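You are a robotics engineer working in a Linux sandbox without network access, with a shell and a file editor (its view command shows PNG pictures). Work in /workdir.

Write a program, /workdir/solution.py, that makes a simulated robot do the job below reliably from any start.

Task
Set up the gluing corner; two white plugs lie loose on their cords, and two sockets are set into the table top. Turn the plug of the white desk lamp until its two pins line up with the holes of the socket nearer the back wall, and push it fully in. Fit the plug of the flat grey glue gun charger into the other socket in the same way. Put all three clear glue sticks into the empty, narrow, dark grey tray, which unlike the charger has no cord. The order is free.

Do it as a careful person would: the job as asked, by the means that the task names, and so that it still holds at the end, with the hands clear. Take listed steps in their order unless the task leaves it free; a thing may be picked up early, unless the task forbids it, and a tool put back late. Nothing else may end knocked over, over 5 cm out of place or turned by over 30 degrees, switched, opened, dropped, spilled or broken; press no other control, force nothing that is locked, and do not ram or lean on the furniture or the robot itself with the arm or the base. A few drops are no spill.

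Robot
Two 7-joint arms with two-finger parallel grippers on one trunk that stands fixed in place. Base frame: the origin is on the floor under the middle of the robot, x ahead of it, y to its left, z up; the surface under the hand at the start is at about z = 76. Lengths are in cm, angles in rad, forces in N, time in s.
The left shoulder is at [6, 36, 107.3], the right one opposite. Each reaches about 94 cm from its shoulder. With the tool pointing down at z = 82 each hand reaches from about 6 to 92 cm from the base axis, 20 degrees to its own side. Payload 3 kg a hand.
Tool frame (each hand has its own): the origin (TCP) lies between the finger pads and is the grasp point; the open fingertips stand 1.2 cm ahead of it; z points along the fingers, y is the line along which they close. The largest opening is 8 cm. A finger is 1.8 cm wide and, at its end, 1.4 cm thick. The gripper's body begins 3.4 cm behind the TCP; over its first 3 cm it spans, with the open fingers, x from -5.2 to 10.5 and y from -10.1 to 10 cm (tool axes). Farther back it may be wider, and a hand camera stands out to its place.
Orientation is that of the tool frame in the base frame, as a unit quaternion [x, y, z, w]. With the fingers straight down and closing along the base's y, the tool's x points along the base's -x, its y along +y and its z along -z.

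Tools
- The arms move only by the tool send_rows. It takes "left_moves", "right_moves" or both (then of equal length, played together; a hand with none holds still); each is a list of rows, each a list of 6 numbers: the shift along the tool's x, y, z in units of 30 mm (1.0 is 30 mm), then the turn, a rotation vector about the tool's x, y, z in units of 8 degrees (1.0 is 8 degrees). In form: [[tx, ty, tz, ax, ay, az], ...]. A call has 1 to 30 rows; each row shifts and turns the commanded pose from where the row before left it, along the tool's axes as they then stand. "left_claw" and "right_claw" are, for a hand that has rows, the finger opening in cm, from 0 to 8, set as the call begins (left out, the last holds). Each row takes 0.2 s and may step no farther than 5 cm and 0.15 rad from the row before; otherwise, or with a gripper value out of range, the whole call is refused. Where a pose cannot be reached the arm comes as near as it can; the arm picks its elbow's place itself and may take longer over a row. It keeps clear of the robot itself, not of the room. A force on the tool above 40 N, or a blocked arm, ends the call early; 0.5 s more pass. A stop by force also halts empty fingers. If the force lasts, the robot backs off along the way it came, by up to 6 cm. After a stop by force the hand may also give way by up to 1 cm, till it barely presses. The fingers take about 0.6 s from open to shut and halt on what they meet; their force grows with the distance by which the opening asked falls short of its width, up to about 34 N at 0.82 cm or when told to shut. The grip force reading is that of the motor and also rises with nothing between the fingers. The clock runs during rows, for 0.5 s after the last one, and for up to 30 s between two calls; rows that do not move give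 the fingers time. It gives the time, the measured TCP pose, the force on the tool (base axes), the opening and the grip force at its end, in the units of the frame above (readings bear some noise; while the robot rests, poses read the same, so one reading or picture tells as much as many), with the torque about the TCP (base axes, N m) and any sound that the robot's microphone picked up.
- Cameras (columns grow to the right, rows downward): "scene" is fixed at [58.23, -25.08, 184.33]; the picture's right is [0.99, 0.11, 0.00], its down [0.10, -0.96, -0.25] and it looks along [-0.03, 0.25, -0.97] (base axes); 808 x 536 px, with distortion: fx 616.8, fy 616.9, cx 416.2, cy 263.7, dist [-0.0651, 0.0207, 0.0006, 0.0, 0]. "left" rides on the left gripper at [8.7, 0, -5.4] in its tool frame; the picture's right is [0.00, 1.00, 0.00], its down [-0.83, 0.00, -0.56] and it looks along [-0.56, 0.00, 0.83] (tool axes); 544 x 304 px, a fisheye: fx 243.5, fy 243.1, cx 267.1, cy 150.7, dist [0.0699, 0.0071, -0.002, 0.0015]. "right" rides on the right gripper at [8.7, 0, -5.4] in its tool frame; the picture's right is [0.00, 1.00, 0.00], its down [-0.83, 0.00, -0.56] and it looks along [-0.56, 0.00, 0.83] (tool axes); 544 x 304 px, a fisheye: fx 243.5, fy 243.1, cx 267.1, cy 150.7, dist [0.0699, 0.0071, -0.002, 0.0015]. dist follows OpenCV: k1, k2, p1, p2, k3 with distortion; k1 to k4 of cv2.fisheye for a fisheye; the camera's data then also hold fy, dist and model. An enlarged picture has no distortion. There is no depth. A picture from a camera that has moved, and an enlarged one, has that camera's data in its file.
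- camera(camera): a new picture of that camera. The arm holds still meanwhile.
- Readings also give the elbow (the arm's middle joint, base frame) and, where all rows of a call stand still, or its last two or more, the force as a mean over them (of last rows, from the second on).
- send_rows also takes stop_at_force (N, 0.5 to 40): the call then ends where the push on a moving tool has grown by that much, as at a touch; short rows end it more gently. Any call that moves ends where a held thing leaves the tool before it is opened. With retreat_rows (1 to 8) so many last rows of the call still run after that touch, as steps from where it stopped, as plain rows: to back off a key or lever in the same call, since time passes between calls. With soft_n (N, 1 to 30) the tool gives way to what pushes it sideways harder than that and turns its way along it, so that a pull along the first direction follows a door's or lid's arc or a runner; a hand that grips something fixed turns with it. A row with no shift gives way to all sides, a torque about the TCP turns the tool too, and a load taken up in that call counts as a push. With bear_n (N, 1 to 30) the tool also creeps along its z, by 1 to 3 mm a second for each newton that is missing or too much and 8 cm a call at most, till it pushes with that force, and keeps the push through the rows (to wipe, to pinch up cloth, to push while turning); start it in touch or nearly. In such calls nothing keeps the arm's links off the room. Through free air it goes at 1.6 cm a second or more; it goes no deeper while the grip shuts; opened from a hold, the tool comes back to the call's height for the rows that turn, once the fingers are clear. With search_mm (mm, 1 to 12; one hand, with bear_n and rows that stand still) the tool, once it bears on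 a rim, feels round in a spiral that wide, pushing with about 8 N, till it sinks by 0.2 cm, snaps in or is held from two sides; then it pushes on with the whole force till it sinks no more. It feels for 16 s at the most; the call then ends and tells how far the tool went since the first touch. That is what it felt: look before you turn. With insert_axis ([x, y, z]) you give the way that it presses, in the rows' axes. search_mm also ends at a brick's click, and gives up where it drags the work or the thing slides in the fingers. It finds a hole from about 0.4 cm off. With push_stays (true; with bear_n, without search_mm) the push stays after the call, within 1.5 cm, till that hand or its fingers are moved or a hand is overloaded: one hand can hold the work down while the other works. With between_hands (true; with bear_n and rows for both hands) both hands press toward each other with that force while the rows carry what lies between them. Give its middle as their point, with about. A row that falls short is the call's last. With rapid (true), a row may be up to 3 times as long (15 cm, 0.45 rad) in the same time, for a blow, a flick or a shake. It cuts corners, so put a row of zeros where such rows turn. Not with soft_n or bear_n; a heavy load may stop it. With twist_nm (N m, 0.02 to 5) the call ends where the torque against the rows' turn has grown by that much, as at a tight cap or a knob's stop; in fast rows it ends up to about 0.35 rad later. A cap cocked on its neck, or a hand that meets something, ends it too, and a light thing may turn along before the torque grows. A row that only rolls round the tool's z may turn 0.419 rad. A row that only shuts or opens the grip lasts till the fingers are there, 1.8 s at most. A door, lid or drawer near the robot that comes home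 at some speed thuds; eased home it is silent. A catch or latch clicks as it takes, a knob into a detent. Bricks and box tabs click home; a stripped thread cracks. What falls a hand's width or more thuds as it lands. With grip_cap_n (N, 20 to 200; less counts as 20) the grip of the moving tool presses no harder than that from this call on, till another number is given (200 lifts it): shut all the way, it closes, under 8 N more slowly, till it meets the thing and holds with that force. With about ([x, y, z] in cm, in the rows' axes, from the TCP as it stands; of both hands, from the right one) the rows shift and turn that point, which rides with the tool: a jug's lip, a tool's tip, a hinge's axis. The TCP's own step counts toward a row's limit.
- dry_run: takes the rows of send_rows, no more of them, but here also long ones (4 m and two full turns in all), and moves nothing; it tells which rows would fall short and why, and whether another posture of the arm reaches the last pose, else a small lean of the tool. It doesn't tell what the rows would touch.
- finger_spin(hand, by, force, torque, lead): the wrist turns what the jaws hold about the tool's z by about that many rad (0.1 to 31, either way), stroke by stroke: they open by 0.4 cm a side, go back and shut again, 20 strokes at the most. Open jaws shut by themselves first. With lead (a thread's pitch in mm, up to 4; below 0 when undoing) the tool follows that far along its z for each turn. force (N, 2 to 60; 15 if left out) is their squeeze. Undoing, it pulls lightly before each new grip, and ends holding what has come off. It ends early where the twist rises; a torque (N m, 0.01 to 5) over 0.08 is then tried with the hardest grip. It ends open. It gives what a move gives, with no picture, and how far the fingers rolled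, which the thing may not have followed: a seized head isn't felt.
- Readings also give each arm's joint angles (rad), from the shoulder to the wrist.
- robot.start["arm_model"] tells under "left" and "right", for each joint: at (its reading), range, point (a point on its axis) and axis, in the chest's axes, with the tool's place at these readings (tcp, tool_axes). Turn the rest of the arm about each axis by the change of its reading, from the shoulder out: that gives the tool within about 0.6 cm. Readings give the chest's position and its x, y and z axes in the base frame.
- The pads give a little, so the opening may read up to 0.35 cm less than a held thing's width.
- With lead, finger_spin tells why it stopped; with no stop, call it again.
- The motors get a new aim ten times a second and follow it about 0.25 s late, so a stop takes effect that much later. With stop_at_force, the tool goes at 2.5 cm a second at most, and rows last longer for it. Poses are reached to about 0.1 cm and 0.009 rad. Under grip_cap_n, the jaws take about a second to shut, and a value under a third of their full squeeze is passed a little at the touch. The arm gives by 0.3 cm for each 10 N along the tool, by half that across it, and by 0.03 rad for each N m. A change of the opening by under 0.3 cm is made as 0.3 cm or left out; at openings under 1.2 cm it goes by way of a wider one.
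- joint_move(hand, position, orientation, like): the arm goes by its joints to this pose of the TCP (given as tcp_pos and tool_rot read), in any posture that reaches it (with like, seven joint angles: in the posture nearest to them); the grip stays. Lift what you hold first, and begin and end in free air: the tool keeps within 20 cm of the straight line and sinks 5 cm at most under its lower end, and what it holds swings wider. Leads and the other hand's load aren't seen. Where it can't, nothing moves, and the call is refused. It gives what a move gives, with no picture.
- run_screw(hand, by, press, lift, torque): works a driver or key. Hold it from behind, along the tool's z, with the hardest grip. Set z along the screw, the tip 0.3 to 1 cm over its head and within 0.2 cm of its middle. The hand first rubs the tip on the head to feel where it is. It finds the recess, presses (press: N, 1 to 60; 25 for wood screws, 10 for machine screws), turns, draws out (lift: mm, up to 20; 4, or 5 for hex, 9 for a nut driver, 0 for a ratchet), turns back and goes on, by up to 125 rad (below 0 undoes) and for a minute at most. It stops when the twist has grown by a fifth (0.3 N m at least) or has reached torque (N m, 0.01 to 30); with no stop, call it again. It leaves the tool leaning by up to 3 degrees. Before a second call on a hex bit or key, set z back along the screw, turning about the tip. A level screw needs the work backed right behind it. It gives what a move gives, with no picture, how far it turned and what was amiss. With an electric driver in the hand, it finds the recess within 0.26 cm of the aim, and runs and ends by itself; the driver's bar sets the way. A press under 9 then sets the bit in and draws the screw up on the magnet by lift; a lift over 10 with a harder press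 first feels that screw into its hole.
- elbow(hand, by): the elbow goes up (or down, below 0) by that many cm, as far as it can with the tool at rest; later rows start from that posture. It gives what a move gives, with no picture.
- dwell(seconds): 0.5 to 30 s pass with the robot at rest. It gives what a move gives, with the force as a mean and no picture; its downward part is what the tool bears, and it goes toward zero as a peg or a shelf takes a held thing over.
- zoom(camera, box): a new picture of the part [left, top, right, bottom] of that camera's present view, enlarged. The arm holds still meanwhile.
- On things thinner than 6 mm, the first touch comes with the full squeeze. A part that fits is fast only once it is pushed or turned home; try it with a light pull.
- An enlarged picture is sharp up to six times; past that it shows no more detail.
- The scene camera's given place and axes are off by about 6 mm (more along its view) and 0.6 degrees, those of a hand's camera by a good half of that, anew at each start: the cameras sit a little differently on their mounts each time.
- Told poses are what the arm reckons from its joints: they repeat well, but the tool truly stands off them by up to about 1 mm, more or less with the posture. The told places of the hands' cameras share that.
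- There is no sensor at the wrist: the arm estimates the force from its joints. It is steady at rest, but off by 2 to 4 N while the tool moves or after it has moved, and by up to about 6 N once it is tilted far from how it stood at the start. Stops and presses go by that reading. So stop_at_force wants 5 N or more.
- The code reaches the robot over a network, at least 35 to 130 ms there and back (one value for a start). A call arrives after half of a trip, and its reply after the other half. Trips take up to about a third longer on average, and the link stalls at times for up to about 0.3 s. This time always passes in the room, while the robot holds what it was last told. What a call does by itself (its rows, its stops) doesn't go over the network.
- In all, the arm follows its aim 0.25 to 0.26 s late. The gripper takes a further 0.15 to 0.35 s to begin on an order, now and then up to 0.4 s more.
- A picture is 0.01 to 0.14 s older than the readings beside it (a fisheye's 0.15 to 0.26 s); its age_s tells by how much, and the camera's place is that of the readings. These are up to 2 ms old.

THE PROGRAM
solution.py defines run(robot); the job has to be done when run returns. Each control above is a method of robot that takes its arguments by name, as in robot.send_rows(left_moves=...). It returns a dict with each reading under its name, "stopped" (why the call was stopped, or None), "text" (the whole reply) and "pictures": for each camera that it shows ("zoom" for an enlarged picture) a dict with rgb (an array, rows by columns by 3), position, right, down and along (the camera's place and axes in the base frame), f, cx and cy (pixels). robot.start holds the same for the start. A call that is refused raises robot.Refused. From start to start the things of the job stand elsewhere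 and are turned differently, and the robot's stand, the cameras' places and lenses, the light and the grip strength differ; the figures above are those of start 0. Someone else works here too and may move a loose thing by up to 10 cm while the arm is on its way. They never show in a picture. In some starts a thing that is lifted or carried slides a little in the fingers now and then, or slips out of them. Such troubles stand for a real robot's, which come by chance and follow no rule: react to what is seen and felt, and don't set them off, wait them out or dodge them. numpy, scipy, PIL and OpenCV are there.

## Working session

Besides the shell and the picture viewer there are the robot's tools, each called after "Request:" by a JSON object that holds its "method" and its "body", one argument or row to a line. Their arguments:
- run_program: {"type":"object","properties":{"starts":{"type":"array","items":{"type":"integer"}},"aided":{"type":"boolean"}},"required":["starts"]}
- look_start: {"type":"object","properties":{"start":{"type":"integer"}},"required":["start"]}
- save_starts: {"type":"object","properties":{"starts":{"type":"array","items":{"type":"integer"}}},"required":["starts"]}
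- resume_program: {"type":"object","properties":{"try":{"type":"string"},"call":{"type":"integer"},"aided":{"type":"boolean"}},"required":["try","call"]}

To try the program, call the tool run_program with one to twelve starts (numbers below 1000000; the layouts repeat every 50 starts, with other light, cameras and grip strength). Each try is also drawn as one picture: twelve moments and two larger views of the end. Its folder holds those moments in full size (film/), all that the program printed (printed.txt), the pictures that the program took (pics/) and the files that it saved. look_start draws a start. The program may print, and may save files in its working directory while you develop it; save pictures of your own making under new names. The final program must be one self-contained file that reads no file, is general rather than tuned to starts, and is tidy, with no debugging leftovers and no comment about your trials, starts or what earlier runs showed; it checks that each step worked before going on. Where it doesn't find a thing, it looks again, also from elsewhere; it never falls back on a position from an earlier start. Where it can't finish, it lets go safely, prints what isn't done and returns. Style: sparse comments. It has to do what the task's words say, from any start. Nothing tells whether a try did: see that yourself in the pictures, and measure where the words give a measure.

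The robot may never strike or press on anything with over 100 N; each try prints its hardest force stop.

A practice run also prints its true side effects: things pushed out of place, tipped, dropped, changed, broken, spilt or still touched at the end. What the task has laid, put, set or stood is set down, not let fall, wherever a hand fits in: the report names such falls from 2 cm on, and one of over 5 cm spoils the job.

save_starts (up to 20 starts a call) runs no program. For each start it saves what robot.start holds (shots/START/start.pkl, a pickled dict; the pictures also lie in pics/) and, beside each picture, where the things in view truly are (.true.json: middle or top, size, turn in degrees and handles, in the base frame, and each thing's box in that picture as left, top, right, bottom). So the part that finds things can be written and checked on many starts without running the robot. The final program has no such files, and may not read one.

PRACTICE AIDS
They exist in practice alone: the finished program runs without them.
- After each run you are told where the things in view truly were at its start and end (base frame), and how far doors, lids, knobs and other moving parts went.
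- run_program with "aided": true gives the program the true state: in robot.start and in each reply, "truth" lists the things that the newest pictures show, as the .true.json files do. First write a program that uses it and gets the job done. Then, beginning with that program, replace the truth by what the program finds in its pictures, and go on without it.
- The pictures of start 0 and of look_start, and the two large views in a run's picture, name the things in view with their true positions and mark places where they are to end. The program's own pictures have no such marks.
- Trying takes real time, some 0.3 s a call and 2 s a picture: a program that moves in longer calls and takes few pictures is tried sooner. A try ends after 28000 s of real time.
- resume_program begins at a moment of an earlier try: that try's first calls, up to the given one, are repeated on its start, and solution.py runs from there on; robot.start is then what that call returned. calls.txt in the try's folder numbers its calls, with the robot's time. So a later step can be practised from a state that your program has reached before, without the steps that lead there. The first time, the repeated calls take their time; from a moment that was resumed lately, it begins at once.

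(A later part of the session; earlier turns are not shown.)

Request:
{"method": "run_program", "body": {
  "starts": [793,798,750,751,752,753,754,755,756,757,758,759]
}}

```text
start 793: the program ran to its end; ended at 408 s after 225 calls; force stops 1, the hardest at 40 N; side effects: none; picture: runs/094_start793/film.png
truly, at the start (base frame, cm): glue gun charger plug middle [83.9, -17.1, 78.1], turned 15.0 degrees; socket middle [76.0, -23.4, 75.8], turned -96.0 degrees; craft lamp plug middle [79.7, -10.5, 78.1], turned -1.0 degrees; socket middle [95.4, -25.6, 75.8], turned -96.0 degrees; hot glue stick middle [36.6, 29.9, 76.3], turned 62.0 degrees; glue stick tray top [45.1, -3.0, 76.2], turned 14.0 degrees; hot glue stick middle [48.6, -24.3, 76.3], turned 84.0 degrees; hot glue stick middle [33.5, 4.4, 76.3], turned -103.0 degrees; silicone glue mat middle [64.6, 20.7, 76.1], turned -94.0 degrees; lamp arm middle [92.0, 21.7, 117.2], turned to -60.0 degrees (shut -60.0, open 60.0); plain butterfly candle holder middle [94.0, 19.8, 81.4], turned -104.0 degrees; glue gun charger middle [83.2, -3.0, 77.0], turned -85.0 degrees; polishing cloth middle [69.6, -59.1, 88.3], its own corners [[58.3, -44.6, 88.3], [55.1, -69.4, 88.3], [80.1, -72.9, 88.3], [83.3, -48.2, 88.4]], 100% lying open; glue gun trigger middle [46.7, 46.0, 83.6], slid to -0.0 (shut 0.0, open 0.8); glue stick tray middle [45.1, -3.0, 76.9], turned 14.0 degrees; cordless glue gun middle [46.4, 44.1, 82.4], turned -96.0 degrees
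truly, at the end (base frame, cm): glue gun charger plug middle [76.0, -23.4, 77.2], turned 84.0 degrees; socket middle [76.0, -23.4, 75.8], turned -96.0 degrees; craft lamp plug middle [95.4, -25.6, 77.2], turned 84.0 degrees; socket middle [95.4, -25.6, 75.8], turned -96.0 degrees; hot glue stick middle [44.9, -3.5, 76.5], turned 16.0 degrees; glue stick tray top [45.1, -3.2, 76.2], turned 16.0 degrees; hot glue stick middle [45.4, -3.4, 77.2], turned 15.0 degrees; hot glue stick middle [44.5, -1.3, 76.6], turned -165.0 degrees; glue gun trigger middle [46.7, 46.0, 83.6], slid to -0.0 (shut 0.0, open 0.8); cordless glue gun middle [46.4, 44.1, 82.4], turned -96.0 degrees; polishing cloth middle [69.6, -59.1, 88.3], its own corners [[58.3, -44.6, 88.3], [55.1, -69.4, 88.3], [80.1, -72.9, 88.3], [83.3, -48.2, 88.4]], 100% lying open; three-stone rhinestone strip middle [63.0, 60.8, 76.1], turned -150.0 degrees; jewelled butterfly candle holder middle [69.8, 55.1, 77.8], turned 148.0 degrees; four-stone rhinestone strip middle [65.8, 63.3, 76.1], turned 99.0 degrees; four-stone rhinestone strip middle [66.4, 63.5, 76.1], turned 101.0 degrees; three-stone rhinestone strip middle [65.5, 65.1, 76.1], turned 106.0 degrees
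truly, parts that move: lamp arm turns from -60 (shut) to 60 (open) degrees: -60 at the start, -60 to -60 on the way, -60 at the end; glue gun trigger slides from 0 (shut) to 8 (open) mm: -0 at the start, -0 to -0 on the way, -0 at the end; spray paint button slides from 0 (shut) to 2 (open) mm: -0 at the start, -0 to -0 on the way, -0 at the end; lamp key slides from 0 (shut) to 2 (open) mm: -0 at the start, -0 to -0 on the way, -0 at the end; glue gun switch slides from 0 (shut) to 7 (open) mm: 0 at the start, 0 to 0 on the way, 0 at the end

start 798: the program ran to its end; ended at 352 s after 203 calls; force stops 0; side effects: none; picture: runs/094_start798/film.png
truly, at the start (base frame, cm): glue gun charger plug middle [79.8, -26.4, 77.9], turned 43.0 degrees; socket middle [72.1, -28.6, 75.8], turned -94.0 degrees; craft lamp plug middle [78.2, -35.7, 78.1], turned 81.0 degrees; socket middle [91.6, -30.0, 75.8], turned -94.0 degrees; hot glue stick middle [46.2, 19.8, 76.3], turned -102.0 degrees; glue stick tray top [37.8, -7.9, 76.2], turned 144.0 degrees; hot glue stick middle [51.1, -10.4, 76.3], turned -142.0 degrees; hot glue stick middle [26.0, 2.2, 76.3], turned -24.0 degrees; craft lamp middle [68.6, -51.9, 108.2], turned 53.0 degrees; silicone glue mat middle [58.7, 15.0, 76.1], turned -92.0 degrees; lamp key middle [72.4, -55.2, 90.4], slid to -0.0 (shut 0.0, open 0.2); polishing cloth middle [67.3, -64.5, 88.3], its own corners [[55.5, -50.6, 88.3], [53.3, -75.5, 88.3], [78.4, -77.9, 88.3], [80.5, -53.0, 88.4]], 100% lying open; plain butterfly candle holder middle [88.1, 15.4, 81.4], turned -102.0 degrees; craft lamp cord middle [79.7, -40.5, 83.1]; glue gun trigger middle [39.7, 39.4, 83.6], slid to -0.0 (shut 0.0, open 0.8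); short candle glass middle [84.5, 35.2, 79.2], turned -94.0 degrees
truly, at the end (base frame, cm): glue gun charger plug middle [72.1, -28.6, 77.2], turned 86.0 degrees; socket middle [72.1, -28.6, 75.8], turned -94.0 degrees; craft lamp plug middle [91.6, -29.9, 77.2], turned -94.0 degrees; socket middle [91.6, -30.0, 75.8], turned -94.0 degrees; hot glue stick middle [37.0, -9.2, 76.6], turned -35.0 degrees; glue stick tray top [37.7, -8.1, 76.2], turned 143.0 degrees; hot glue stick middle [36.4, -10.0, 76.5], turned 143.0 degrees; hot glue stick middle [37.9, -7.9, 76.6], turned -35.0 degrees; glue gun trigger middle [39.7, 39.4, 83.6], slid to -0.0 (shut 0.0, open 0.8); cordless glue gun middle [39.5, 37.5, 82.4], turned -94.0 degrees; craft lamp middle [70.4, -48.6, 108.1], turned 55.0 degrees; three-stone rhinestone strip middle [55.3, 54.9, 76.1], turned -148.0 degrees; jewelled butterfly candle holder middle [62.3, 49.5, 77.8], turned 150.0 degrees; four-stone rhinestone strip middle [58.0, 57.6, 76.1], turned 102.0 degrees; polishing cloth middle [67.3, -64.5, 88.3], its own corners [[55.5, -50.6, 88.3], [53.3, -75.5, 88.3], [78.4, -77.9, 88.3], [80.5, -53.0, 88.4]], 100% lying open; three-stone rhinestone strip middle [57.6, 59.4, 76.1], turned 108.0 degrees
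truly, parts that move: lamp key slides from 0 (shut) to 2 (open) mm: -0 at the start, -0 to -0 on the way, -0 at the end; glue gun trigger slides from 0 (shut) to 8 (open) mm: -0 at the start, -0 to -0 on the way, -0 at the end; spray paint button slides from 0 (shut) to 2 (open) mm: -0 at the start, -0 to -0 on the way, -0 at the end; glue gun switch slides from 0 (shut) to 7 (open) mm: 0 at the start, 0 to 0 on the way, 0 at the end; lamp arm turns from -60 (shut) to 60 (open) degrees: -58.2 at the start, -58.2 to -58.2 on the way, -58.2 at the end

start 750: the program ran to its end; ended at 291 s after 170 calls; force stops 0; side effects: none; picture: runs/094_start750/film.png
truly, at the start (base frame, cm): glue gun charger plug middle [63.4, -22.7, 78.1], turned 162.0 degrees; socket middle [74.4, -19.5, 75.8], turned -92.0 degrees; craft lamp plug middle [73.6, 0.9, 77.8], turned -162.0 degrees; socket middle [93.9, -20.0, 75.8], turned -92.0 degrees; hot glue stick middle [43.5, 25.6, 76.3], turned -43.0 degrees; glue stick tray top [37.3, -0.1, 76.2], turned -163.0 degrees; hot glue stick middle [50.6, 6.0, 76.3], turned 138.0 degrees; hot glue stick middle [32.9, 17.2, 76.3], turned 34.0 degrees; glue gun charger cord middle [65.2, -13.7, 77.2]; silicone glue mat middle [59.2, 23.5, 76.1], turned -89.0 degrees; glue gun switch middle [39.2, 49.0, 89.1], slid to 0.0 (shut 0.0, open 0.7); glue gun charger middle [61.9, -1.2, 77.0], turned -92.0 degrees; cordless glue gun middle [39.1, 45.2, 82.4], turned -92.0 degrees; glue stick tray middle [37.3, -0.1, 76.9], turned -163.0 degrees; lamp arm middle [86.4, 26.9, 117.2], turned to -60.0 degrees (shut -60.0, open 60.0); polishing cloth middle [71.1, -55.6, 88.3], its own corners [[58.6, -42.2, 88.3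], [57.6, -67.1, 88.3], [82.8, -68.4, 88.3], [83.8, -43.5, 88.4]], 100% lying open
truly, at the end (base frame, cm): glue gun charger plug middle [74.4, -19.5, 77.2], turned -92.0 degrees; socket middle [74.4, -19.5, 75.8], turned -92.0 degrees; craft lamp plug middle [93.9, -20.0, 77.2], turned -91.0 degrees; socket middle [93.9, -20.0, 75.8], turned -92.0 degrees; hot glue stick middle [37.1, 0.5, 76.6], turned 18.0 degrees; glue stick tray top [37.2, 0.2, 76.2], turned -163.0 degrees; hot glue stick middle [36.7, 2.2, 76.6], turned -166.0 degrees; hot glue stick middle [37.2, -0.7, 76.6], turned 17.0 degrees; glue gun switch middle [39.2, 49.0, 89.1], slid to 0.0 (shut 0.0, open 0.7); cordless glue gun middle [39.1, 45.2, 82.4], turned -92.0 degrees; jewelled butterfly candle holder middle [61.3, 58.2, 77.8], turned 152.0 degrees; polishing cloth middle [71.1, -55.6, 88.3], its own corners [[58.6, -42.2, 88.3], [57.6, -67.1, 88.3], [82.8, -68.4, 88.3], [83.8, -43.5, 88.4]], 100% lying open; large rhinestone sheet middle [60.2, 67.9, 76.0], turned -74.0 degrees; silicone glue mat middle [59.2, 23.5, 76.1], turned -89.0 degrees; tweezers middle [56.6, 75.9, 76.5], turned 5.0 degrees; tweezers leg middle [55.9, 76.4, 76.4], turned to -0.0 degrees (shut 0.0, open 4.0)
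truly, parts that move: glue gun switch slides from 0 (shut) to 7 (open) mm: 0 at the start, 0 to 0 on the way, 0 at the end; lamp arm turns from -60 (shut) to 60 (open) degrees: -60 at the start, -60 to -60 on the way, -60 at the end; spray paint button slides from 0 (shut) to 2 (open) mm: -0 at the start, -0 to -0 on the way, -0 at the end; tweezers leg turns from 0 (shut) to 4 (open) degrees: -0 at the start, -0 to -0 on the way, -0 at the end; lamp key slides from 0 (shut) to 2 (open) mm: -0 at the start, -0 to -0 on the way, -0 at the end

start 751: the program ran to its end; ended at 693 s after 313 calls; force stops 0; side effects: none; picture: runs/094_start751/film.png
truly, at the start (base frame, cm): glue gun charger plug middle [60.4, -2.7, 78.1], turned -10.0 degrees; socket middle [79.6, -22.7, 75.8], turned -131.0 degrees; craft lamp plug middle [95.3, -23.3, 78.1], turned -178.0 degrees; socket middle [94.3, -35.6, 75.8], turned -131.0 degrees; hot glue stick middle [81.7, 26.8, 76.3], turned 104.0 degrees; glue stick tray top [68.2, 33.5, 76.2], turned -127.0 degrees; hot glue stick middle [55.3, -4.5, 76.3], turned 150.0 degrees; hot glue stick middle [58.1, 24.2, 76.3], turned -74.0 degrees; glue stick tray middle [68.2, 33.5, 76.9], turned -127.0 degrees; polishing cloth middle [54.0, -48.3, 88.3], its own corners [[53.0, -30.0, 88.3], [36.3, -48.5, 88.3], [54.8, -65.7, 88.3], [71.5, -47.2, 88.4]], 100% lying open; glue gun charger cord middle [66.7, -7.5, 77.1]; spray paint button middle [78.0, -51.9, 104.4], slid to -0.0 (shut 0.0, open 0.2); silver spray paint middle [78.0, -51.9, 95.8], turned -131.0 degrees; spray bottle middle [68.0, -61.7, 101.5], turned -131.0 degrees; glue gun charger middle [81.7, -6.5, 77.0], turned 171.0 degrees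; silicone glue mat middle [95.5, 20.1, 76.1], turned -129.0 degrees
truly, at the end (base frame, cm): glue gun charger plug middle [79.6, -22.7, 77.2], turned 49.0 degrees; socket middle [79.6, -22.7, 75.8], turned -131.0 degrees; craft lamp plug middle [94.3, -35.6, 77.2], turned -131.0 degrees; socket middle [94.3, -35.6, 75.8], turned -131.0 degrees; hot glue stick middle [66.4, 34.4, 76.6], turned 54.0 degrees; glue stick tray top [68.1, 33.6, 76.2], turned -128.0 degrees; hot glue stick middle [68.1, 33.7, 76.6], turned -127.0 degrees; hot glue stick middle [69.3, 32.7, 76.6], turned -127.0 degrees; polishing cloth middle [54.0, -48.3, 88.3], its own corners [[53.0, -30.0, 88.3], [36.3, -48.5, 88.3], [54.8, -65.7, 88.3], [71.5, -47.2, 88.4]], 100% lying open; spray bottle middle [68.0, -61.7, 101.5], turned -131.0 degrees; second left findings cabinet drawer middle [58.1, -77.6, 105.5], slid to 0.0 (shut 0.0, open 12.5); top craft chest drawer middle [43.1, -63.8, 74.9], slid to 0.0 (shut 0.0, open 34.3); thread spool middle [56.0, -75.7, 91.3], turned -131.0 degrees; third left findings cabinet drawer middle [58.1, -77.6, 98.2], slid to 0.0 (shut 0.0, open 12.5); acrylic ice crystal middle [49.8, -83.0, 104.5], turned 6.0 degrees; thread spool middle [49.6, -83.0, 98.6], turned 69.0 degrees
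truly, parts that move: spray paint button slides from 0 (shut) to 2 (open) mm: -0 at the start, -0 to -0 on the way, -0 at the end; top craft chest drawer slides from 0 (shut) to 343 (open) mm: 0 at the start, 0 to 0 on the way, 0 at the end; lamp key slides from 0 (shut) to 2 (open) mm: -0 at the start, -0 to -0 on the way, -0 at the end; second left findings cabinet drawer slides from 0 (shut) to 125 (open) mm: 0 at the start, 0 to 0 on the way, 0 at the end; third left findings cabinet drawer slides from 0 (shut) to 125 (open) mm: 0 at the start, 0 to 0 on the way, 0 at the end
Setback (sticks): the glue stick is not where it was
Setback (lamp): the thing cannot be carried there in this grasp
Setback (lamp): the plug is not squarely in the fingers

start 752: the program ran to its end; ended at 532 s after 227 calls; force stops 0; side effects: task lamp tipped; picture: runs/094_start752/film.png
truly, at the start (base frame, cm): glue gun charger plug middle [79.3, -26.6, 78.1], turned 95.0 degrees; socket middle [71.6, -22.1, 75.8], turned -97.0 degrees; craft lamp plug middle [92.2, -16.7, 78.1], turned -158.0 degrees; socket middle [90.9, -24.3, 75.8], turned -97.0 degrees; hot glue stick middle [29.6, 26.9, 76.3], turned 158.0 degrees; glue stick tray top [38.2, 4.5, 76.2], turned 117.0 degrees; hot glue stick middle [29.0, -8.4, 76.3], turned -57.0 degrees; hot glue stick middle [25.9, 5.3, 76.3], turned 130.0 degrees; silicone glue mat middle [60.3, 22.1, 76.1], turned -94.0 degrees; polishing cloth middle [65.0, -57.7, 88.3], its own corners [[53.8, -43.2, 88.3], [50.5, -67.9, 88.3], [75.5, -71.6, 88.3], [78.8, -46.9, 88.4]], 100% lying open; silver spray paint middle [86.8, -47.0, 95.8], turned -97.0 degrees; lamp arm middle [87.8, 23.0, 117.2], turned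 to -60.0 degrees (shut -60.0, open 60.0); plain butterfly candle holder middle [89.7, 21.1, 81.4], turned -105.0 degrees; glue stick tray middle [38.2, 4.5, 76.9], turned 117.0 degrees; glue gun trigger middle [42.5, 47.5, 83.6], slid to -0.0 (shut 0.0, open 0.8); spray bottle middle [84.1, -60.8, 101.5], turned -97.0 degrees
truly, at the end (base frame, cm): glue gun charger plug middle [71.6, -22.0, 77.2], turned 83.0 degrees; socket middle [71.6, -22.1, 75.8], turned -97.0 degrees; craft lamp plug middle [66.2, -24.1, 80.0], turned 89.0 degrees; socket middle [90.9, -24.3, 75.8], turned -97.0 degrees; hot glue stick middle [37.2, 3.8, 76.6], turned 117.0 degrees; glue stick tray top [38.4, 4.6, 76.2], turned 117.0 degrees; hot glue stick middle [36.4, 3.6, 76.6], turned -63.0 degrees; hot glue stick middle [39.1, 5.1, 76.6], turned 120.0 degrees; glue gun switch middle [42.7, 49.4, 89.1], slid to 0.0 (shut 0.0, open 0.7); craft lamp middle [83.7, -3.1, 93.8], turned -152.0 degrees; craft lamp cord middle [65.1, -22.5, 85.5]; lamp key middle [73.1, -12.9, 82.2], slid to -0.0 (shut 0.0, open 0.2); cordless glue gun middle [42.3, 45.6, 82.4], turned -97.0 degrees; glue gun charger cord middle [76.9, -19.2, 77.3]; glue gun charger middle [72.9, -5.7, 77.0], turned -82.0 degrees; silver spray paint middle [86.8, -47.0, 95.8], turned -97.0 degrees
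truly, parts that move: lamp arm turns from -60 (shut) to 60 (open) degrees: -60 at the start, -60 to -60 on the way, -60 at the end; glue gun trigger slides from 0 (shut) to 8 (open) mm: -0 at the start, -0 to -0 on the way, -0 at the end; lamp key slides from 0 (shut) to 2 (open) mm: -0 at the start, -0 to -0 on the way, -0 at the end; glue gun switch slides from 0 (shut) to 7 (open) mm: 0 at the start, 0 to 0 on the way, 0 at the end
Setback (lamp): the thing slipped out
Setback (lamp): the plug is not where it was
Not done: the lamp's plug is not in its socket

start 753: the program ran to its end; ended at 298 s after 170 calls; force stops 0; side effects: none; picture: runs/094_start753/film.png
truly, at the start (base frame, cm): glue gun charger plug middle [66.4, -6.9, 78.1], turned 128.0 degrees; socket middle [68.7, -32.6, 75.8], turned -137.0 degrees; craft lamp plug middle [78.1, -16.6, 78.1], turned 52.0 degrees; socket middle [82.1, -46.8, 75.8], turned -137.0 degrees; hot glue stick middle [72.2, 40.5, 76.3], turned 71.0 degrees; glue stick tray top [59.8, 6.9, 76.2], turned -79.0 degrees; hot glue stick middle [39.5, -5.5, 76.3], turned 43.0 degrees; hot glue stick middle [64.2, 19.5, 76.3], turned 16.0 degrees; glue stick tray middle [59.8, 6.9, 76.9], turned -79.0 degrees; glue gun charger middle [72.6, -24.9, 77.6], turned 100.0 degrees; glue gun charger cord middle [71.1, -9.9, 76.9]; polishing cloth middle [40.8, -55.7, 88.3], its own corners [[41.5, -37.4, 88.3], [23.1, -54.2, 88.3], [39.9, -73.0, 88.3], [58.3, -56.2, 88.4]], 100% lying open; craft lamp cord middle [85.3, -26.6, 77.4]; silver spray paint middle [64.3, -61.5, 95.8], turned -137.0 degrees; spray paint button middle [64.3, -61.5, 104.4], slid to -0.0 (shut 0.0, open 0.2); silicone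 glue mat middle [88.5, 8.5, 76.1], turned -134.0 degrees
truly, at the end (base frame, cm): glue gun charger plug middle [68.7, -32.6, 77.2], turned -137.0 degrees; socket middle [68.7, -32.6, 75.8], turned -137.0 degrees; craft lamp plug middle [82.1, -46.8, 77.2], turned 43.0 degrees; socket middle [82.1, -46.8, 75.8], turned -137.0 degrees; hot glue stick middle [59.6, 6.7, 76.6], turned 101.0 degrees; glue stick tray top [60.3, 7.0, 76.2], turned -80.0 degrees; hot glue stick middle [60.8, 7.1, 76.5], turned 101.0 degrees; hot glue stick middle [58.1, 6.4, 76.6], turned -79.0 degrees; polishing cloth middle [40.8, -55.7, 88.3], its own corners [[41.5, -37.4, 88.3], [23.1, -54.2, 88.3], [39.9, -73.0, 88.3], [58.3, -56.2, 88.4]], 100% lying open; spray bottle trigger middle [56.1, -67.8, 110.5], turned to -0.0 degrees (shut 0.0, open 20.0); spray bottle middle [53.5, -70.3, 101.5], turned -137.0 degrees; spray paint button middle [64.3, -61.5, 104.4], slid to -0.0 (shut 0.0, open 0.2); silver spray paint middle [64.3, -61.5, 95.8], turned -137.0 degrees; acrylic ice crystal middle [40.1, -83.2, 104.5], turned -173.0 degrees; thread spool middle [40.2, -83.2, 98.6], turned 23.0 degrees; second left findings cabinet drawer middle [42.2, -85.2, 105.5], slid to 0.0 (shut 0.0, open 12.5)
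truly, parts that move: spray paint button slides from 0 (shut) to 2 (open) mm: -0 at the start, -0 to -0 on the way, -0 at the end; spray bottle trigger turns from 0 (shut) to 20 (open) degrees: -0 at the start, -0 to -0 on the way, -0 at the end; third left findings cabinet drawer slides from 0 (shut) to 125 (open) mm: 0 at the start, 0 to 0 on the way, 0 at the end; top craft chest drawer slides from 0 (shut) to 343 (open) mm: 0 at the start, 0 to 0 on the way, 0 at the end; bottom left findings cabinet drawer slides from 0 (shut) to 125 (open) mm: 0 at the start, 0 to 0 on the way, 0 at the end; glue gun trigger slides from 0 (shut) to 8 (open) mm: -0 at the start, -0 to -0 on the way, -0 at the end; glue gun switch slides from 0 (shut) to 7 (open) mm: 0 at the start, 0 to 0 on the way, 0 at the end; lamp key slides from 0 (shut) to 2 (open) mm: -0 at the start, -0 to -0 on the way, -0 at the end

start 754: the program ran to its end; ended at 325 s after 173 calls; force stops 1, the hardest at 47 N; side effects: none; picture: runs/094_start754/film.png
truly, at the start (base frame, cm): glue gun charger plug middle [81.9, -12.8, 78.1], turned -110.0 degrees; socket middle [76.1, -26.1, 75.8], turned -89.0 degrees; craft lamp plug middle [87.2, -23.1, 78.1], turned 35.0 degrees; socket middle [95.6, -26.0, 75.8], turned -89.0 degrees; hot glue stick middle [37.3, -2.8, 76.3], turned -83.0 degrees; glue stick tray top [32.1, 11.8, 76.2], turned 172.0 degrees; hot glue stick middle [42.6, -19.2, 76.3], turned 109.0 degrees; hot glue stick middle [30.3, -4.3, 76.3], turned -104.0 degrees; lamp arm middle [86.4, 20.6, 117.2], turned to -60.0 degrees (shut -60.0, open 60.0); silicone glue mat middle [59.3, 16.3, 76.1], turned -87.0 degrees; glue gun charger middle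 [57.5, -12.4, 77.0], turned -16.0 degrees; glue gun switch middle [38.4, 41.1, 89.1], slid to 0.0 (shut 0.0, open 0.7); polishing cloth middle [74.1, -62.3, 88.3], its own corners [[61.1, -49.4, 88.3], [61.0, -74.3, 88.3], [86.2, -74.8, 88.3], [86.4, -49.8, 88.4]], 100% lying open; glue gun trigger middle [38.4, 39.1, 83.6], slid to -0.0 (shut 0.0, open 0.8); spray paint button middle [94.3, -49.0, 104.4], slid to -0.0 (shut 0.0, open 0.2); glue gun charger cord middle [71.5, -11.4, 77.0]
truly, at the end (base frame, cm): glue gun charger plug middle [76.1, -26.1, 77.2], turned -90.0 degrees; socket middle [76.1, -26.1, 75.8], turned -89.0 degrees; craft lamp plug middle [95.5, -25.9, 77.2], turned 91.0 degrees; socket middle [95.6, -26.0, 75.8], turned -89.0 degrees; hot glue stick middle [31.9, 11.5, 76.5], turned -8.0 degrees; glue stick tray top [32.1, 12.0, 76.2], turned 172.0 degrees; hot glue stick middle [32.2, 12.9, 76.6], turned 171.0 degrees; hot glue stick middle [32.5, 14.3, 76.5], turned 172.0 degrees; glue gun switch middle [38.4, 41.1, 89.1], slid to 0.0 (shut 0.0, open 0.7); glue gun trigger middle [38.4, 39.1, 83.6], slid to -0.0 (shut 0.0, open 0.8); cordless glue gun middle [38.4, 37.3, 82.4], turned -89.0 degrees; three-stone rhinestone strip middle [52.8, 55.9, 76.1], turned -143.0 degrees; jewelled butterfly candle holder middle [60.2, 51.0, 77.8], turned 155.0 degrees; four-stone rhinestone strip middle [55.9, 56.7, 76.1], turned 106.0 degrees; four-stone rhinestone strip middle [55.3, 58.7, 76.1], turned 106.0 degrees; four-stone rhinestone strip middle [55.8, 59.0, 76.1], turned 108.0 degrees
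truly, parts that move: lamp arm turns from -60 (shut) to 60 (open) degrees: -60 at the start, -60 to -60 on the way, -60 at the end; glue gun switch slides from 0 (shut) to 7 (open) mm: 0 at the start, 0 to 0 on the way, 0 at the end; glue gun trigger slides from 0 (shut) to 8 (open) mm: -0 at the start, -0 to -0 on the way, -0 at the end; spray paint button slides from 0 (shut) to 2 (open) mm: -0 at the start, -0 to -0 on the way, -0 at the end; lamp key slides from 0 (shut) to 2 (open) mm: -0 at the start, -0 to -0 on the way, -0 at the end

start 755: the program ran to its end; ended at 939 s after 487 calls; force stops 0; side effects: none; picture: runs/094_start755/film.png
truly, at the start (base frame, cm): glue gun charger plug middle [67.6, 2.5, 78.1], turned 169.0 degrees; socket middle [74.8, -16.9, 75.8], turned -87.0 degrees; craft lamp plug middle [85.9, -12.4, 78.0], turned -101.0 degrees; socket middle [94.2, -15.9, 75.8], turned -87.0 degrees; hot glue stick middle [42.0, 3.2, 76.3], turned 132.0 degrees; glue stick tray top [29.6, 19.0, 76.2], turned 108.0 degrees; hot glue stick middle [27.6, -10.4, 76.3], turned -132.0 degrees; hot glue stick middle [41.2, 20.8, 76.3], turned -51.0 degrees; silicone glue mat middle [56.1, 24.7, 76.1], turned -84.0 degrees; lamp arm middle [83.0, 30.3, 117.2], turned to -60.0 degrees (shut -60.0, open 60.0); polishing cloth middle [74.4, -53.2, 88.3], its own corners [[60.9, -40.8, 88.3], [61.9, -65.7, 88.3], [87.1, -65.0, 88.3], [86.1, -40.1, 88.4]], 100% lying open; glue gun trigger middle [34.2, 46.6, 83.6], slid to -0.0 (shut 0.0, open 0.8); cordless glue gun middle [34.3, 44.8, 82.4], turned -87.0 degrees; plain butterfly candle holder middle [85.3, 28.7, 81.4], turned -95.0 degrees; glue gun charger cord middle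 [73.3, 3.8, 77.1]; glue stick tray middle [29.6, 19.0, 76.9], turned 108.0 degrees
truly, at the end (base frame, cm): glue gun charger plug middle [74.8, -16.9, 77.2], turned -87.0 degrees; socket middle [74.8, -16.9, 75.8], turned -87.0 degrees; craft lamp plug middle [94.2, -15.9, 77.2], turned 93.0 degrees; socket middle [94.2, -15.9, 75.8], turned -87.0 degrees; hot glue stick middle [30.4, 19.1, 76.6], turned 107.0 degrees; glue stick tray top [29.7, 19.0, 76.2], turned 108.0 degrees; hot glue stick middle [31.9, 19.5, 76.6], turned -72.0 degrees; hot glue stick middle [29.2, 18.7, 76.5], turned -71.0 degrees; glue gun trigger middle [34.2, 46.6, 83.6], slid to -0.0 (shut 0.0, open 0.8); cordless glue gun middle [34.3, 44.8, 82.4], turned -87.0 degrees; jewelled butterfly candle holder middle [55.5, 59.4, 77.8], turned 157.0 degrees; three-stone rhinestone strip middle [47.8, 64.0, 76.1], turned -141.0 degrees; four-stone rhinestone strip middle [50.9, 64.9, 76.1], turned 109.0 degrees; four-stone rhinestone strip middle [51.4, 65.2, 76.1], turned 107.0 degrees; four-stone rhinestone strip middle [51.9, 65.4, 76.1], turned 106.0 degrees; four-stone rhinestone strip middle [50.2, 66.9, 76.1], turned 109.0 degrees
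truly, parts that move: lamp arm turns from -60 (shut) to 60 (open) degrees: -60 at the start, -60 to -59.5 on the way, -59.5 at the end; glue gun trigger slides from 0 (shut) to 8 (open) mm: -0 at the start, -0 to -0 on the way, -0 at the end; spray paint button slides from 0 (shut) to 2 (open) mm: -0 at the start, -0 to -0 on the way, -0 at the end; lamp key slides from 0 (shut) to 2 (open) mm: -0 at the start, -0 to -0 on the way, -0 at the end; glue gun switch slides from 0 (shut) to 7 (open) mm: 0 at the start, 0 to 0 on the way, 0 at the end
Setback (lamp): the plug does not go fully in
Setback (lamp): the plug does not go fully in
Setback (lamp): the plug does not go fully in

start 756: the program ran to its end; ended at 336 s after 173 calls; force stops 0; side effects: none; picture: runs/094_start756/film.png
truly, at the start (base frame, cm): glue gun charger plug middle [79.1, -17.3, 78.1], turned 24.0 degrees; socket middle [75.4, -27.5, 75.8], turned -130.0 degrees; craft lamp plug middle [86.3, -32.1, 77.8], turned 141.0 degrees; socket middle [90.3, -40.0, 75.8], turned -130.0 degrees; hot glue stick middle [65.7, 36.4, 76.3], turned -117.0 degrees; glue stick tray top [61.9, 8.4, 76.2], turned -120.0 degrees; hot glue stick middle [65.8, -3.7, 76.3], turned -127.0 degrees; hot glue stick middle [52.7, 19.0, 76.3], turned 93.0 degrees; glue stick tray middle [61.9, 8.4, 76.9], turned -120.0 degrees; polishing cloth middle [50.3, -53.6, 88.3], its own corners [[48.9, -35.4, 88.3], [32.5, -54.2, 88.3], [51.4, -71.0, 88.3], [67.8, -52.1, 88.4]], 100% lying open; glue gun charger cord middle [85.1, -25.6, 78.4]; silver spray paint middle [74.3, -56.6, 95.8], turned -130.0 degrees; spray paint button middle [74.3, -56.6, 104.4], slid to -0.0 (shut 0.0,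 open 0.2); craft lamp cord middle [91.0, -29.8, 77.2]
truly, at the end (base frame, cm): glue gun charger plug middle [75.4, -27.4, 77.2], turned -130.0 degrees; socket middle [75.4, -27.5, 75.8], turned -130.0 degrees; craft lamp plug middle [90.3, -40.0, 77.2], turned -130.0 degrees; socket middle [90.3, -40.0, 75.8], turned -130.0 degrees; hot glue stick middle [60.0, 9.5, 76.5], turned -120.0 degrees; glue stick tray top [62.0, 8.3, 76.2], turned -120.0 degrees; hot glue stick middle [62.2, 8.3, 76.6], turned -122.0 degrees; hot glue stick middle [60.8, 9.1, 76.6], turned 60.0 degrees; polishing cloth middle [50.3, -53.6, 88.3], its own corners [[48.9, -35.4, 88.3], [32.5, -54.2, 88.3], [51.4, -71.0, 88.3], [67.8, -52.1, 88.4]], 100% lying open; spray paint button middle [74.3, -56.6, 104.4], slid to -0.0 (shut 0.0, open 0.2); spray bottle middle [64.5, -66.7, 101.5], turned -130.0 degrees; silver spray paint middle [74.3, -56.6, 95.8], turned -130.0 degrees
truly, parts that move: spray paint button slides from 0 (shut) to 2 (open) mm: -0 at the start, -0 to -0 on the way, -0 at the end; top craft chest drawer slides from 0 (shut) to 343 (open) mm: 0 at the start, 0 to 0 on the way, 0 at the end; lamp key slides from 0 (shut) to 2 (open) mm: -0 at the start, -0 to -0 on the way, -0 at the end; glue gun trigger slides from 0 (shut) to 8 (open) mm: -0 at the start, -0 to -0 on the way, -0 at the end
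Setback (lamp): the plug is not squarely in the fingers

start 757: the program ran to its end; ended at 316 s after 185 calls; force stops 0; side effects: none; picture: runs/094_start757/film.png
truly, at the start (base frame, cm): glue gun charger plug middle [89.1, -8.9, 78.1], turned 3.0 degrees; socket middle [75.8, -25.6, 75.8], turned -128.0 degrees; craft lamp plug middle [85.0, -32.3, 78.1], turned 161.0 degrees; socket middle [91.2, -37.7, 75.8], turned -128.0 degrees; hot glue stick middle [68.8, 32.7, 76.3], turned 148.0 degrees; glue stick tray top [65.0, 11.1, 76.2], turned 34.0 degrees; hot glue stick middle [52.6, 15.1, 76.3], turned -68.0 degrees; hot glue stick middle [61.0, 28.4, 76.3], turned -51.0 degrees; glue stick tray middle [65.0, 11.1, 76.9], turned 34.0 degrees; polishing cloth middle [51.6, -52.6, 88.3], its own corners [[49.7, -34.4, 88.3], [33.9, -53.7, 88.3], [53.3, -69.9, 88.3], [69.1, -50.5, 88.4]], 100% lying open; spray paint button middle [75.8, -54.8, 104.4], slid to -0.0 (shut 0.0, open 0.2); silver spray paint middle [75.8, -54.8, 95.8], turned -128.0 degrees; glue gun charger cord middle [89.0, -19.0, 77.4]; spray bottle trigger middle [68.6, -62.3, 110.5], turned to -0.0 degrees (shut 0.0, open 20.0); glue gun switch middle [88.5, 50.4, 89.1], slid to 0.0 (shut 0.0, open 0.7); silicone glue mat middle [89.3, 18.0, 76.1], turned -126.0 degrees
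truly, at the end (base frame, cm): glue gun charger plug middle [75.8, -25.6, 77.2], turned -128.0 degrees; socket middle [75.8, -25.6, 75.8], turned -128.0 degrees; craft lamp plug middle [91.1, -37.6, 77.2], turned 52.0 degrees; socket middle [91.2, -37.7, 75.8], turned -128.0 degrees; hot glue stick middle [64.8, 11.5, 76.6], turned -145.0 degrees; glue stick tray top [64.6, 11.6, 76.2], turned 35.0 degrees; hot glue stick middle [64.6, 11.8, 77.1], turned -145.0 degrees; hot glue stick middle [64.5, 12.1, 76.5], turned 36.0 degrees; polishing cloth middle [51.6, -52.6, 88.3], its own corners [[49.7, -34.4, 88.3], [33.9, -53.7, 88.3], [53.3, -69.9, 88.3], [69.1, -50.5, 88.4]], 100% lying open; spray bottle trigger middle [68.6, -62.3, 110.5], turned to -0.0 degrees (shut 0.0, open 20.0); spray paint button middle [75.8, -54.8, 104.4], slid to -0.0 (shut 0.0, open 0.2); spray bottle middle [66.3, -65.2, 101.5], turned -128.0 degrees; silver spray paint middle [75.8, -54.8, 95.8], turned -128.0 degrees
truly, parts that move: spray paint button slides from 0 (shut) to 2 (open) mm: -0 at the start, -0 to -0 on the way, -0 at the end; spray bottle trigger turns from 0 (shut) to 20 (open) degrees: -0 at the start, -0 to -0 on the way, -0 at the end; glue gun switch slides from 0 (shut) to 7 (open) mm: 0 at the start, 0 to 0 on the way, 0 at the end; top craft chest drawer slides from 0 (shut) to 343 (open) mm: 0 at the start, 0 to 0 on the way, 0 at the end; second left findings cabinet drawer slides from 0 (shut) to 125 (open) mm: 0 at the start, 0 to 0 on the way, 0 at the end; third left findings cabinet drawer slides from 0 (shut) to 125 (open) mm: 0 at the start, 0 to 0 on the way, 0 at the end; glue gun trigger slides from 0 (shut) to 8 (open) mm: -0 at the start, -0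 to -0 on the way, -0 at the end; lamp key slides from 0 (shut) to 2 (open) mm: -0 at the start, -0 to -0 on the way, -0 at the end

start 758: the program ran to its end; ended at 534 s after 284 calls; force stops 0; side effects: none; picture: runs/094_start758/film.png
truly, at the start (base frame, cm): glue gun charger plug middle [69.7, -36.9, 78.1], turned 133.0 degrees; socket middle [73.4, -32.0, 75.8], turned -130.0 degrees; craft lamp plug middle [95.2, -40.3, 78.1], turned -136.0 degrees; socket middle [88.3, -44.5, 75.8], turned -130.0 degrees; hot glue stick middle [63.5, 26.9, 76.3], turned -8.0 degrees; glue stick tray top [61.8, 7.3, 76.2], turned -53.0 degrees; hot glue stick middle [66.0, -5.4, 76.3], turned -51.0 degrees; hot glue stick middle [48.2, 19.0, 76.3], turned 51.0 degrees; polishing cloth middle [48.3, -58.1, 88.3], its own corners [[46.9, -39.9, 88.3], [30.6, -58.7, 88.3], [49.4, -75.5, 88.3], [65.8, -56.7, 88.4]], 100% lying open; glue stick tray middle [61.8, 7.3, 76.9], turned -53.0 degrees; spray paint button middle [72.3, -61.2, 104.4], slid to -0.0 (shut 0.0, open 0.2); silver spray paint middle [72.3, -61.2, 95.8], turned -130.0 degrees; spray bottle trigger middle [64.9, -68.4, 110.5], turned to -0.0 degrees (shut 0.0, open 20.0); spray bottle middle [62.6, -71.2, 101.5], turned -130.0 degrees; glue gun charger cord middle [76.3, -30.4, 78.1]
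truly, at the end (base frame, cm): glue gun charger plug middle [73.4, -32.0, 77.2], turned -130.0 degrees; socket middle [73.4, -32.0, 75.8], turned -130.0 degrees; craft lamp plug middle [88.3, -44.5, 77.2], turned -130.0 degrees; socket middle [88.3, -44.5, 75.8], turned -130.0 degrees; hot glue stick middle [60.5, 6.3, 76.6], turned -52.0 degrees; glue stick tray top [62.3, 7.6, 76.2], turned -52.0 degrees; hot glue stick middle [61.5, 6.9, 76.6], turned -50.0 degrees; hot glue stick middle [62.3, 7.7, 76.5], turned 128.0 degrees; polishing cloth middle [48.3, -58.1, 88.3], its own corners [[46.9, -39.9, 88.3], [30.6, -58.7, 88.3], [49.4, -75.5, 88.3], [65.8, -56.7, 88.4]], 100% lying open; spray bottle trigger middle [64.9, -68.4, 110.5], turned to -0.0 degrees (shut 0.0, open 20.0); spray bottle middle [62.6, -71.2, 101.5], turned -130.0 degrees; spray paint button middle [72.3, -61.2, 104.4], slid to -0.0 (shut 0.0, open 0.2); silver spray paint middle [72.3, -61.2, 95.8], turned -130.0 degrees; thread spool middle [50.9, -85.5, 98.6], turned 30.0 degrees; top craft chest drawer middle [37.7, -73.8, 74.9], slid to 0.0 (shut 0.0, open 34.3); second left findings cabinet drawer middle [53.1, -87.3, 105.5], slid to 0.0 (shut 0.0, open 12.5)
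truly, parts that move: spray paint button slides from 0 (shut) to 2 (open) mm: -0 at the start, -0 to -0 on the way, -0 at the end; spray bottle trigger turns from 0 (shut) to 20 (open) degrees: -0 at the start, -0 to -0 on the way, -0 at the end; top craft chest drawer slides from 0 (shut) to 343 (open) mm: 0 at the start, 0 to 0 on the way, 0 at the end; second left findings cabinet drawer slides from 0 (shut) to 125 (open) mm: 0 at the start, 0 to 0 on the way, 0 at the end; top left findings cabinet drawer slides from 0 (shut) to 125 (open) mm: 0 at the start, 0 to 0 on the way, 0 at the end; lamp key slides from 0 (shut) to 2 (open) mm: -0 at the start, -0 to -0 on the way, -0 at the end
Setback (sticks): the glue stick is not where it was
Setback (sticks): the glue stick is not in the fingers
Setback (sticks): the glue stick is not where it was
Setback (sticks): the glue stick is not where it was
Setback (sticks): the glue stick is not where it was

start 759: the program ran to its end; ended at 670 s after 353 calls; force stops 1, the hardest at 66 N; side effects: none; picture: runs/094_start759/film.png
truly, at the start (base frame, cm): glue gun charger plug middle [50.3, -7.0, 78.1], turned -146.0 degrees; socket middle [73.8, -31.9, 75.8], turned -129.0 degrees; craft lamp plug middle [96.1, -38.8, 78.1], turned 124.0 degrees; socket middle [88.9, -44.1, 75.8], turned -129.0 degrees; hot glue stick middle [69.6, 40.6, 76.3], turned -97.0 degrees; glue stick tray top [65.6, 5.7, 76.2], turned -51.0 degrees; hot glue stick middle [41.8, 6.8, 76.3], turned -132.0 degrees; hot glue stick middle [62.0, 23.3, 76.3], turned -5.0 degrees; glue gun charger middle [54.0, -21.0, 77.0], turned 107.0 degrees; polishing cloth middle [49.2, -58.5, 88.3], its own corners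 [[47.5, -40.3, 88.3], [31.5, -59.5, 88.3], [50.7, -75.9, 88.3], [66.7, -56.7, 88.4]], 100% lying open; glue stick tray middle [65.6, 5.7, 76.9], turned -51.0 degrees; glue gun charger cord middle [48.9, -7.4, 76.9]; silver spray paint middle [73.3, -61.1, 95.8], turned -129.0 degrees; spray paint button middle [73.3, -61.1, 104.4], slid to -0.0 (shut 0.0, open 0.2); spray bottle middle [63.8, -71.3, 101.5], turned -129.0 degrees; spray bottle trigger middle [66.1, -68.5, 110.5], turned to -0.0 degrees (shut 0.0, open 20.0)
truly, at the end (base frame, cm): glue gun charger plug middle [73.8, -31.9, 77.2], turned -129.0 degrees; socket middle [73.8, -31.9, 75.8], turned -129.0 degrees; craft lamp plug middle [89.0, -44.1, 77.2], turned 51.0 degrees; socket middle [88.9, -44.1, 75.8], turned -129.0 degrees; hot glue stick middle [64.8, 5.1, 76.5], turned -52.0 degrees; glue stick tray top [65.2, 5.1, 76.2], turned -52.0 degrees; hot glue stick middle [63.8, 3.7, 76.6], turned -49.0 degrees; hot glue stick middle [66.9, 5.1, 76.6], turned -53.0 degrees; polishing cloth middle [49.2, -58.5, 88.3], its own corners [[47.5, -40.3, 88.3], [31.5, -59.5, 88.3], [50.7, -75.9, 88.3], [66.7, -56.7, 88.4]], 100% lying open; spray bottle trigger middle [66.1, -68.5, 110.5], turned to -0.0 degrees (shut 0.0, open 20.0); spray bottle middle [63.8, -71.3, 101.5], turned -129.0 degrees; spray paint button middle [73.3, -61.1, 104.4], slid to -0.0 (shut 0.0, open 0.2); silver spray paint middle [73.3, -61.1, 95.8], turned -129.0 degrees; acrylic ice crystal middle [52.2, -85.9, 104.5], turned -165.0 degrees; thread spool middle [52.4, -85.9, 98.6], turned 31.0 degrees; top craft chest drawer middle [38.9, -74.4, 74.9], slid to 0.0 (shut 0.0, open 34.3)
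truly, parts that move: spray paint button slides from 0 (shut) to 2 (open) mm: -0 at the start, -0 to -0 on the way, -0 at the end; spray bottle trigger turns from 0 (shut) to 20 (open) degrees: -0 at the start, -0 to -0 on the way, -0 at the end; top craft chest drawer slides from 0 (shut) to 343 (open) mm: 0 at the start, 0 to 0 on the way, 0 at the end; second left findings cabinet drawer slides from 0 (shut) to 125 (open) mm: 0 at the start, 0 to 0 on the way, 0 at the end; glue gun trigger slides from 0 (shut) to 8 (open) mm: -0 at the start, -0 to -0 on the way, -0 at the end; glue gun switch slides from 0 (shut) to 7 (open) mm: 0 at the start, 0 to 0 on the way, 0 at the end; lamp key slides from 0 (shut) to 2 (open) mm: -0 at the start, -0 to -0 on the way, -0 at the end; top left findings cabinet drawer slides from 0 (shut) to 125 (open) mm: 0 at the start, 0 to 0 on the way, 0 at the end
Setback (sticks): the glue stick is not where it was
Setback (lamp): the plug came out of the holes
Setback (charger): the plug does not go fully in
```

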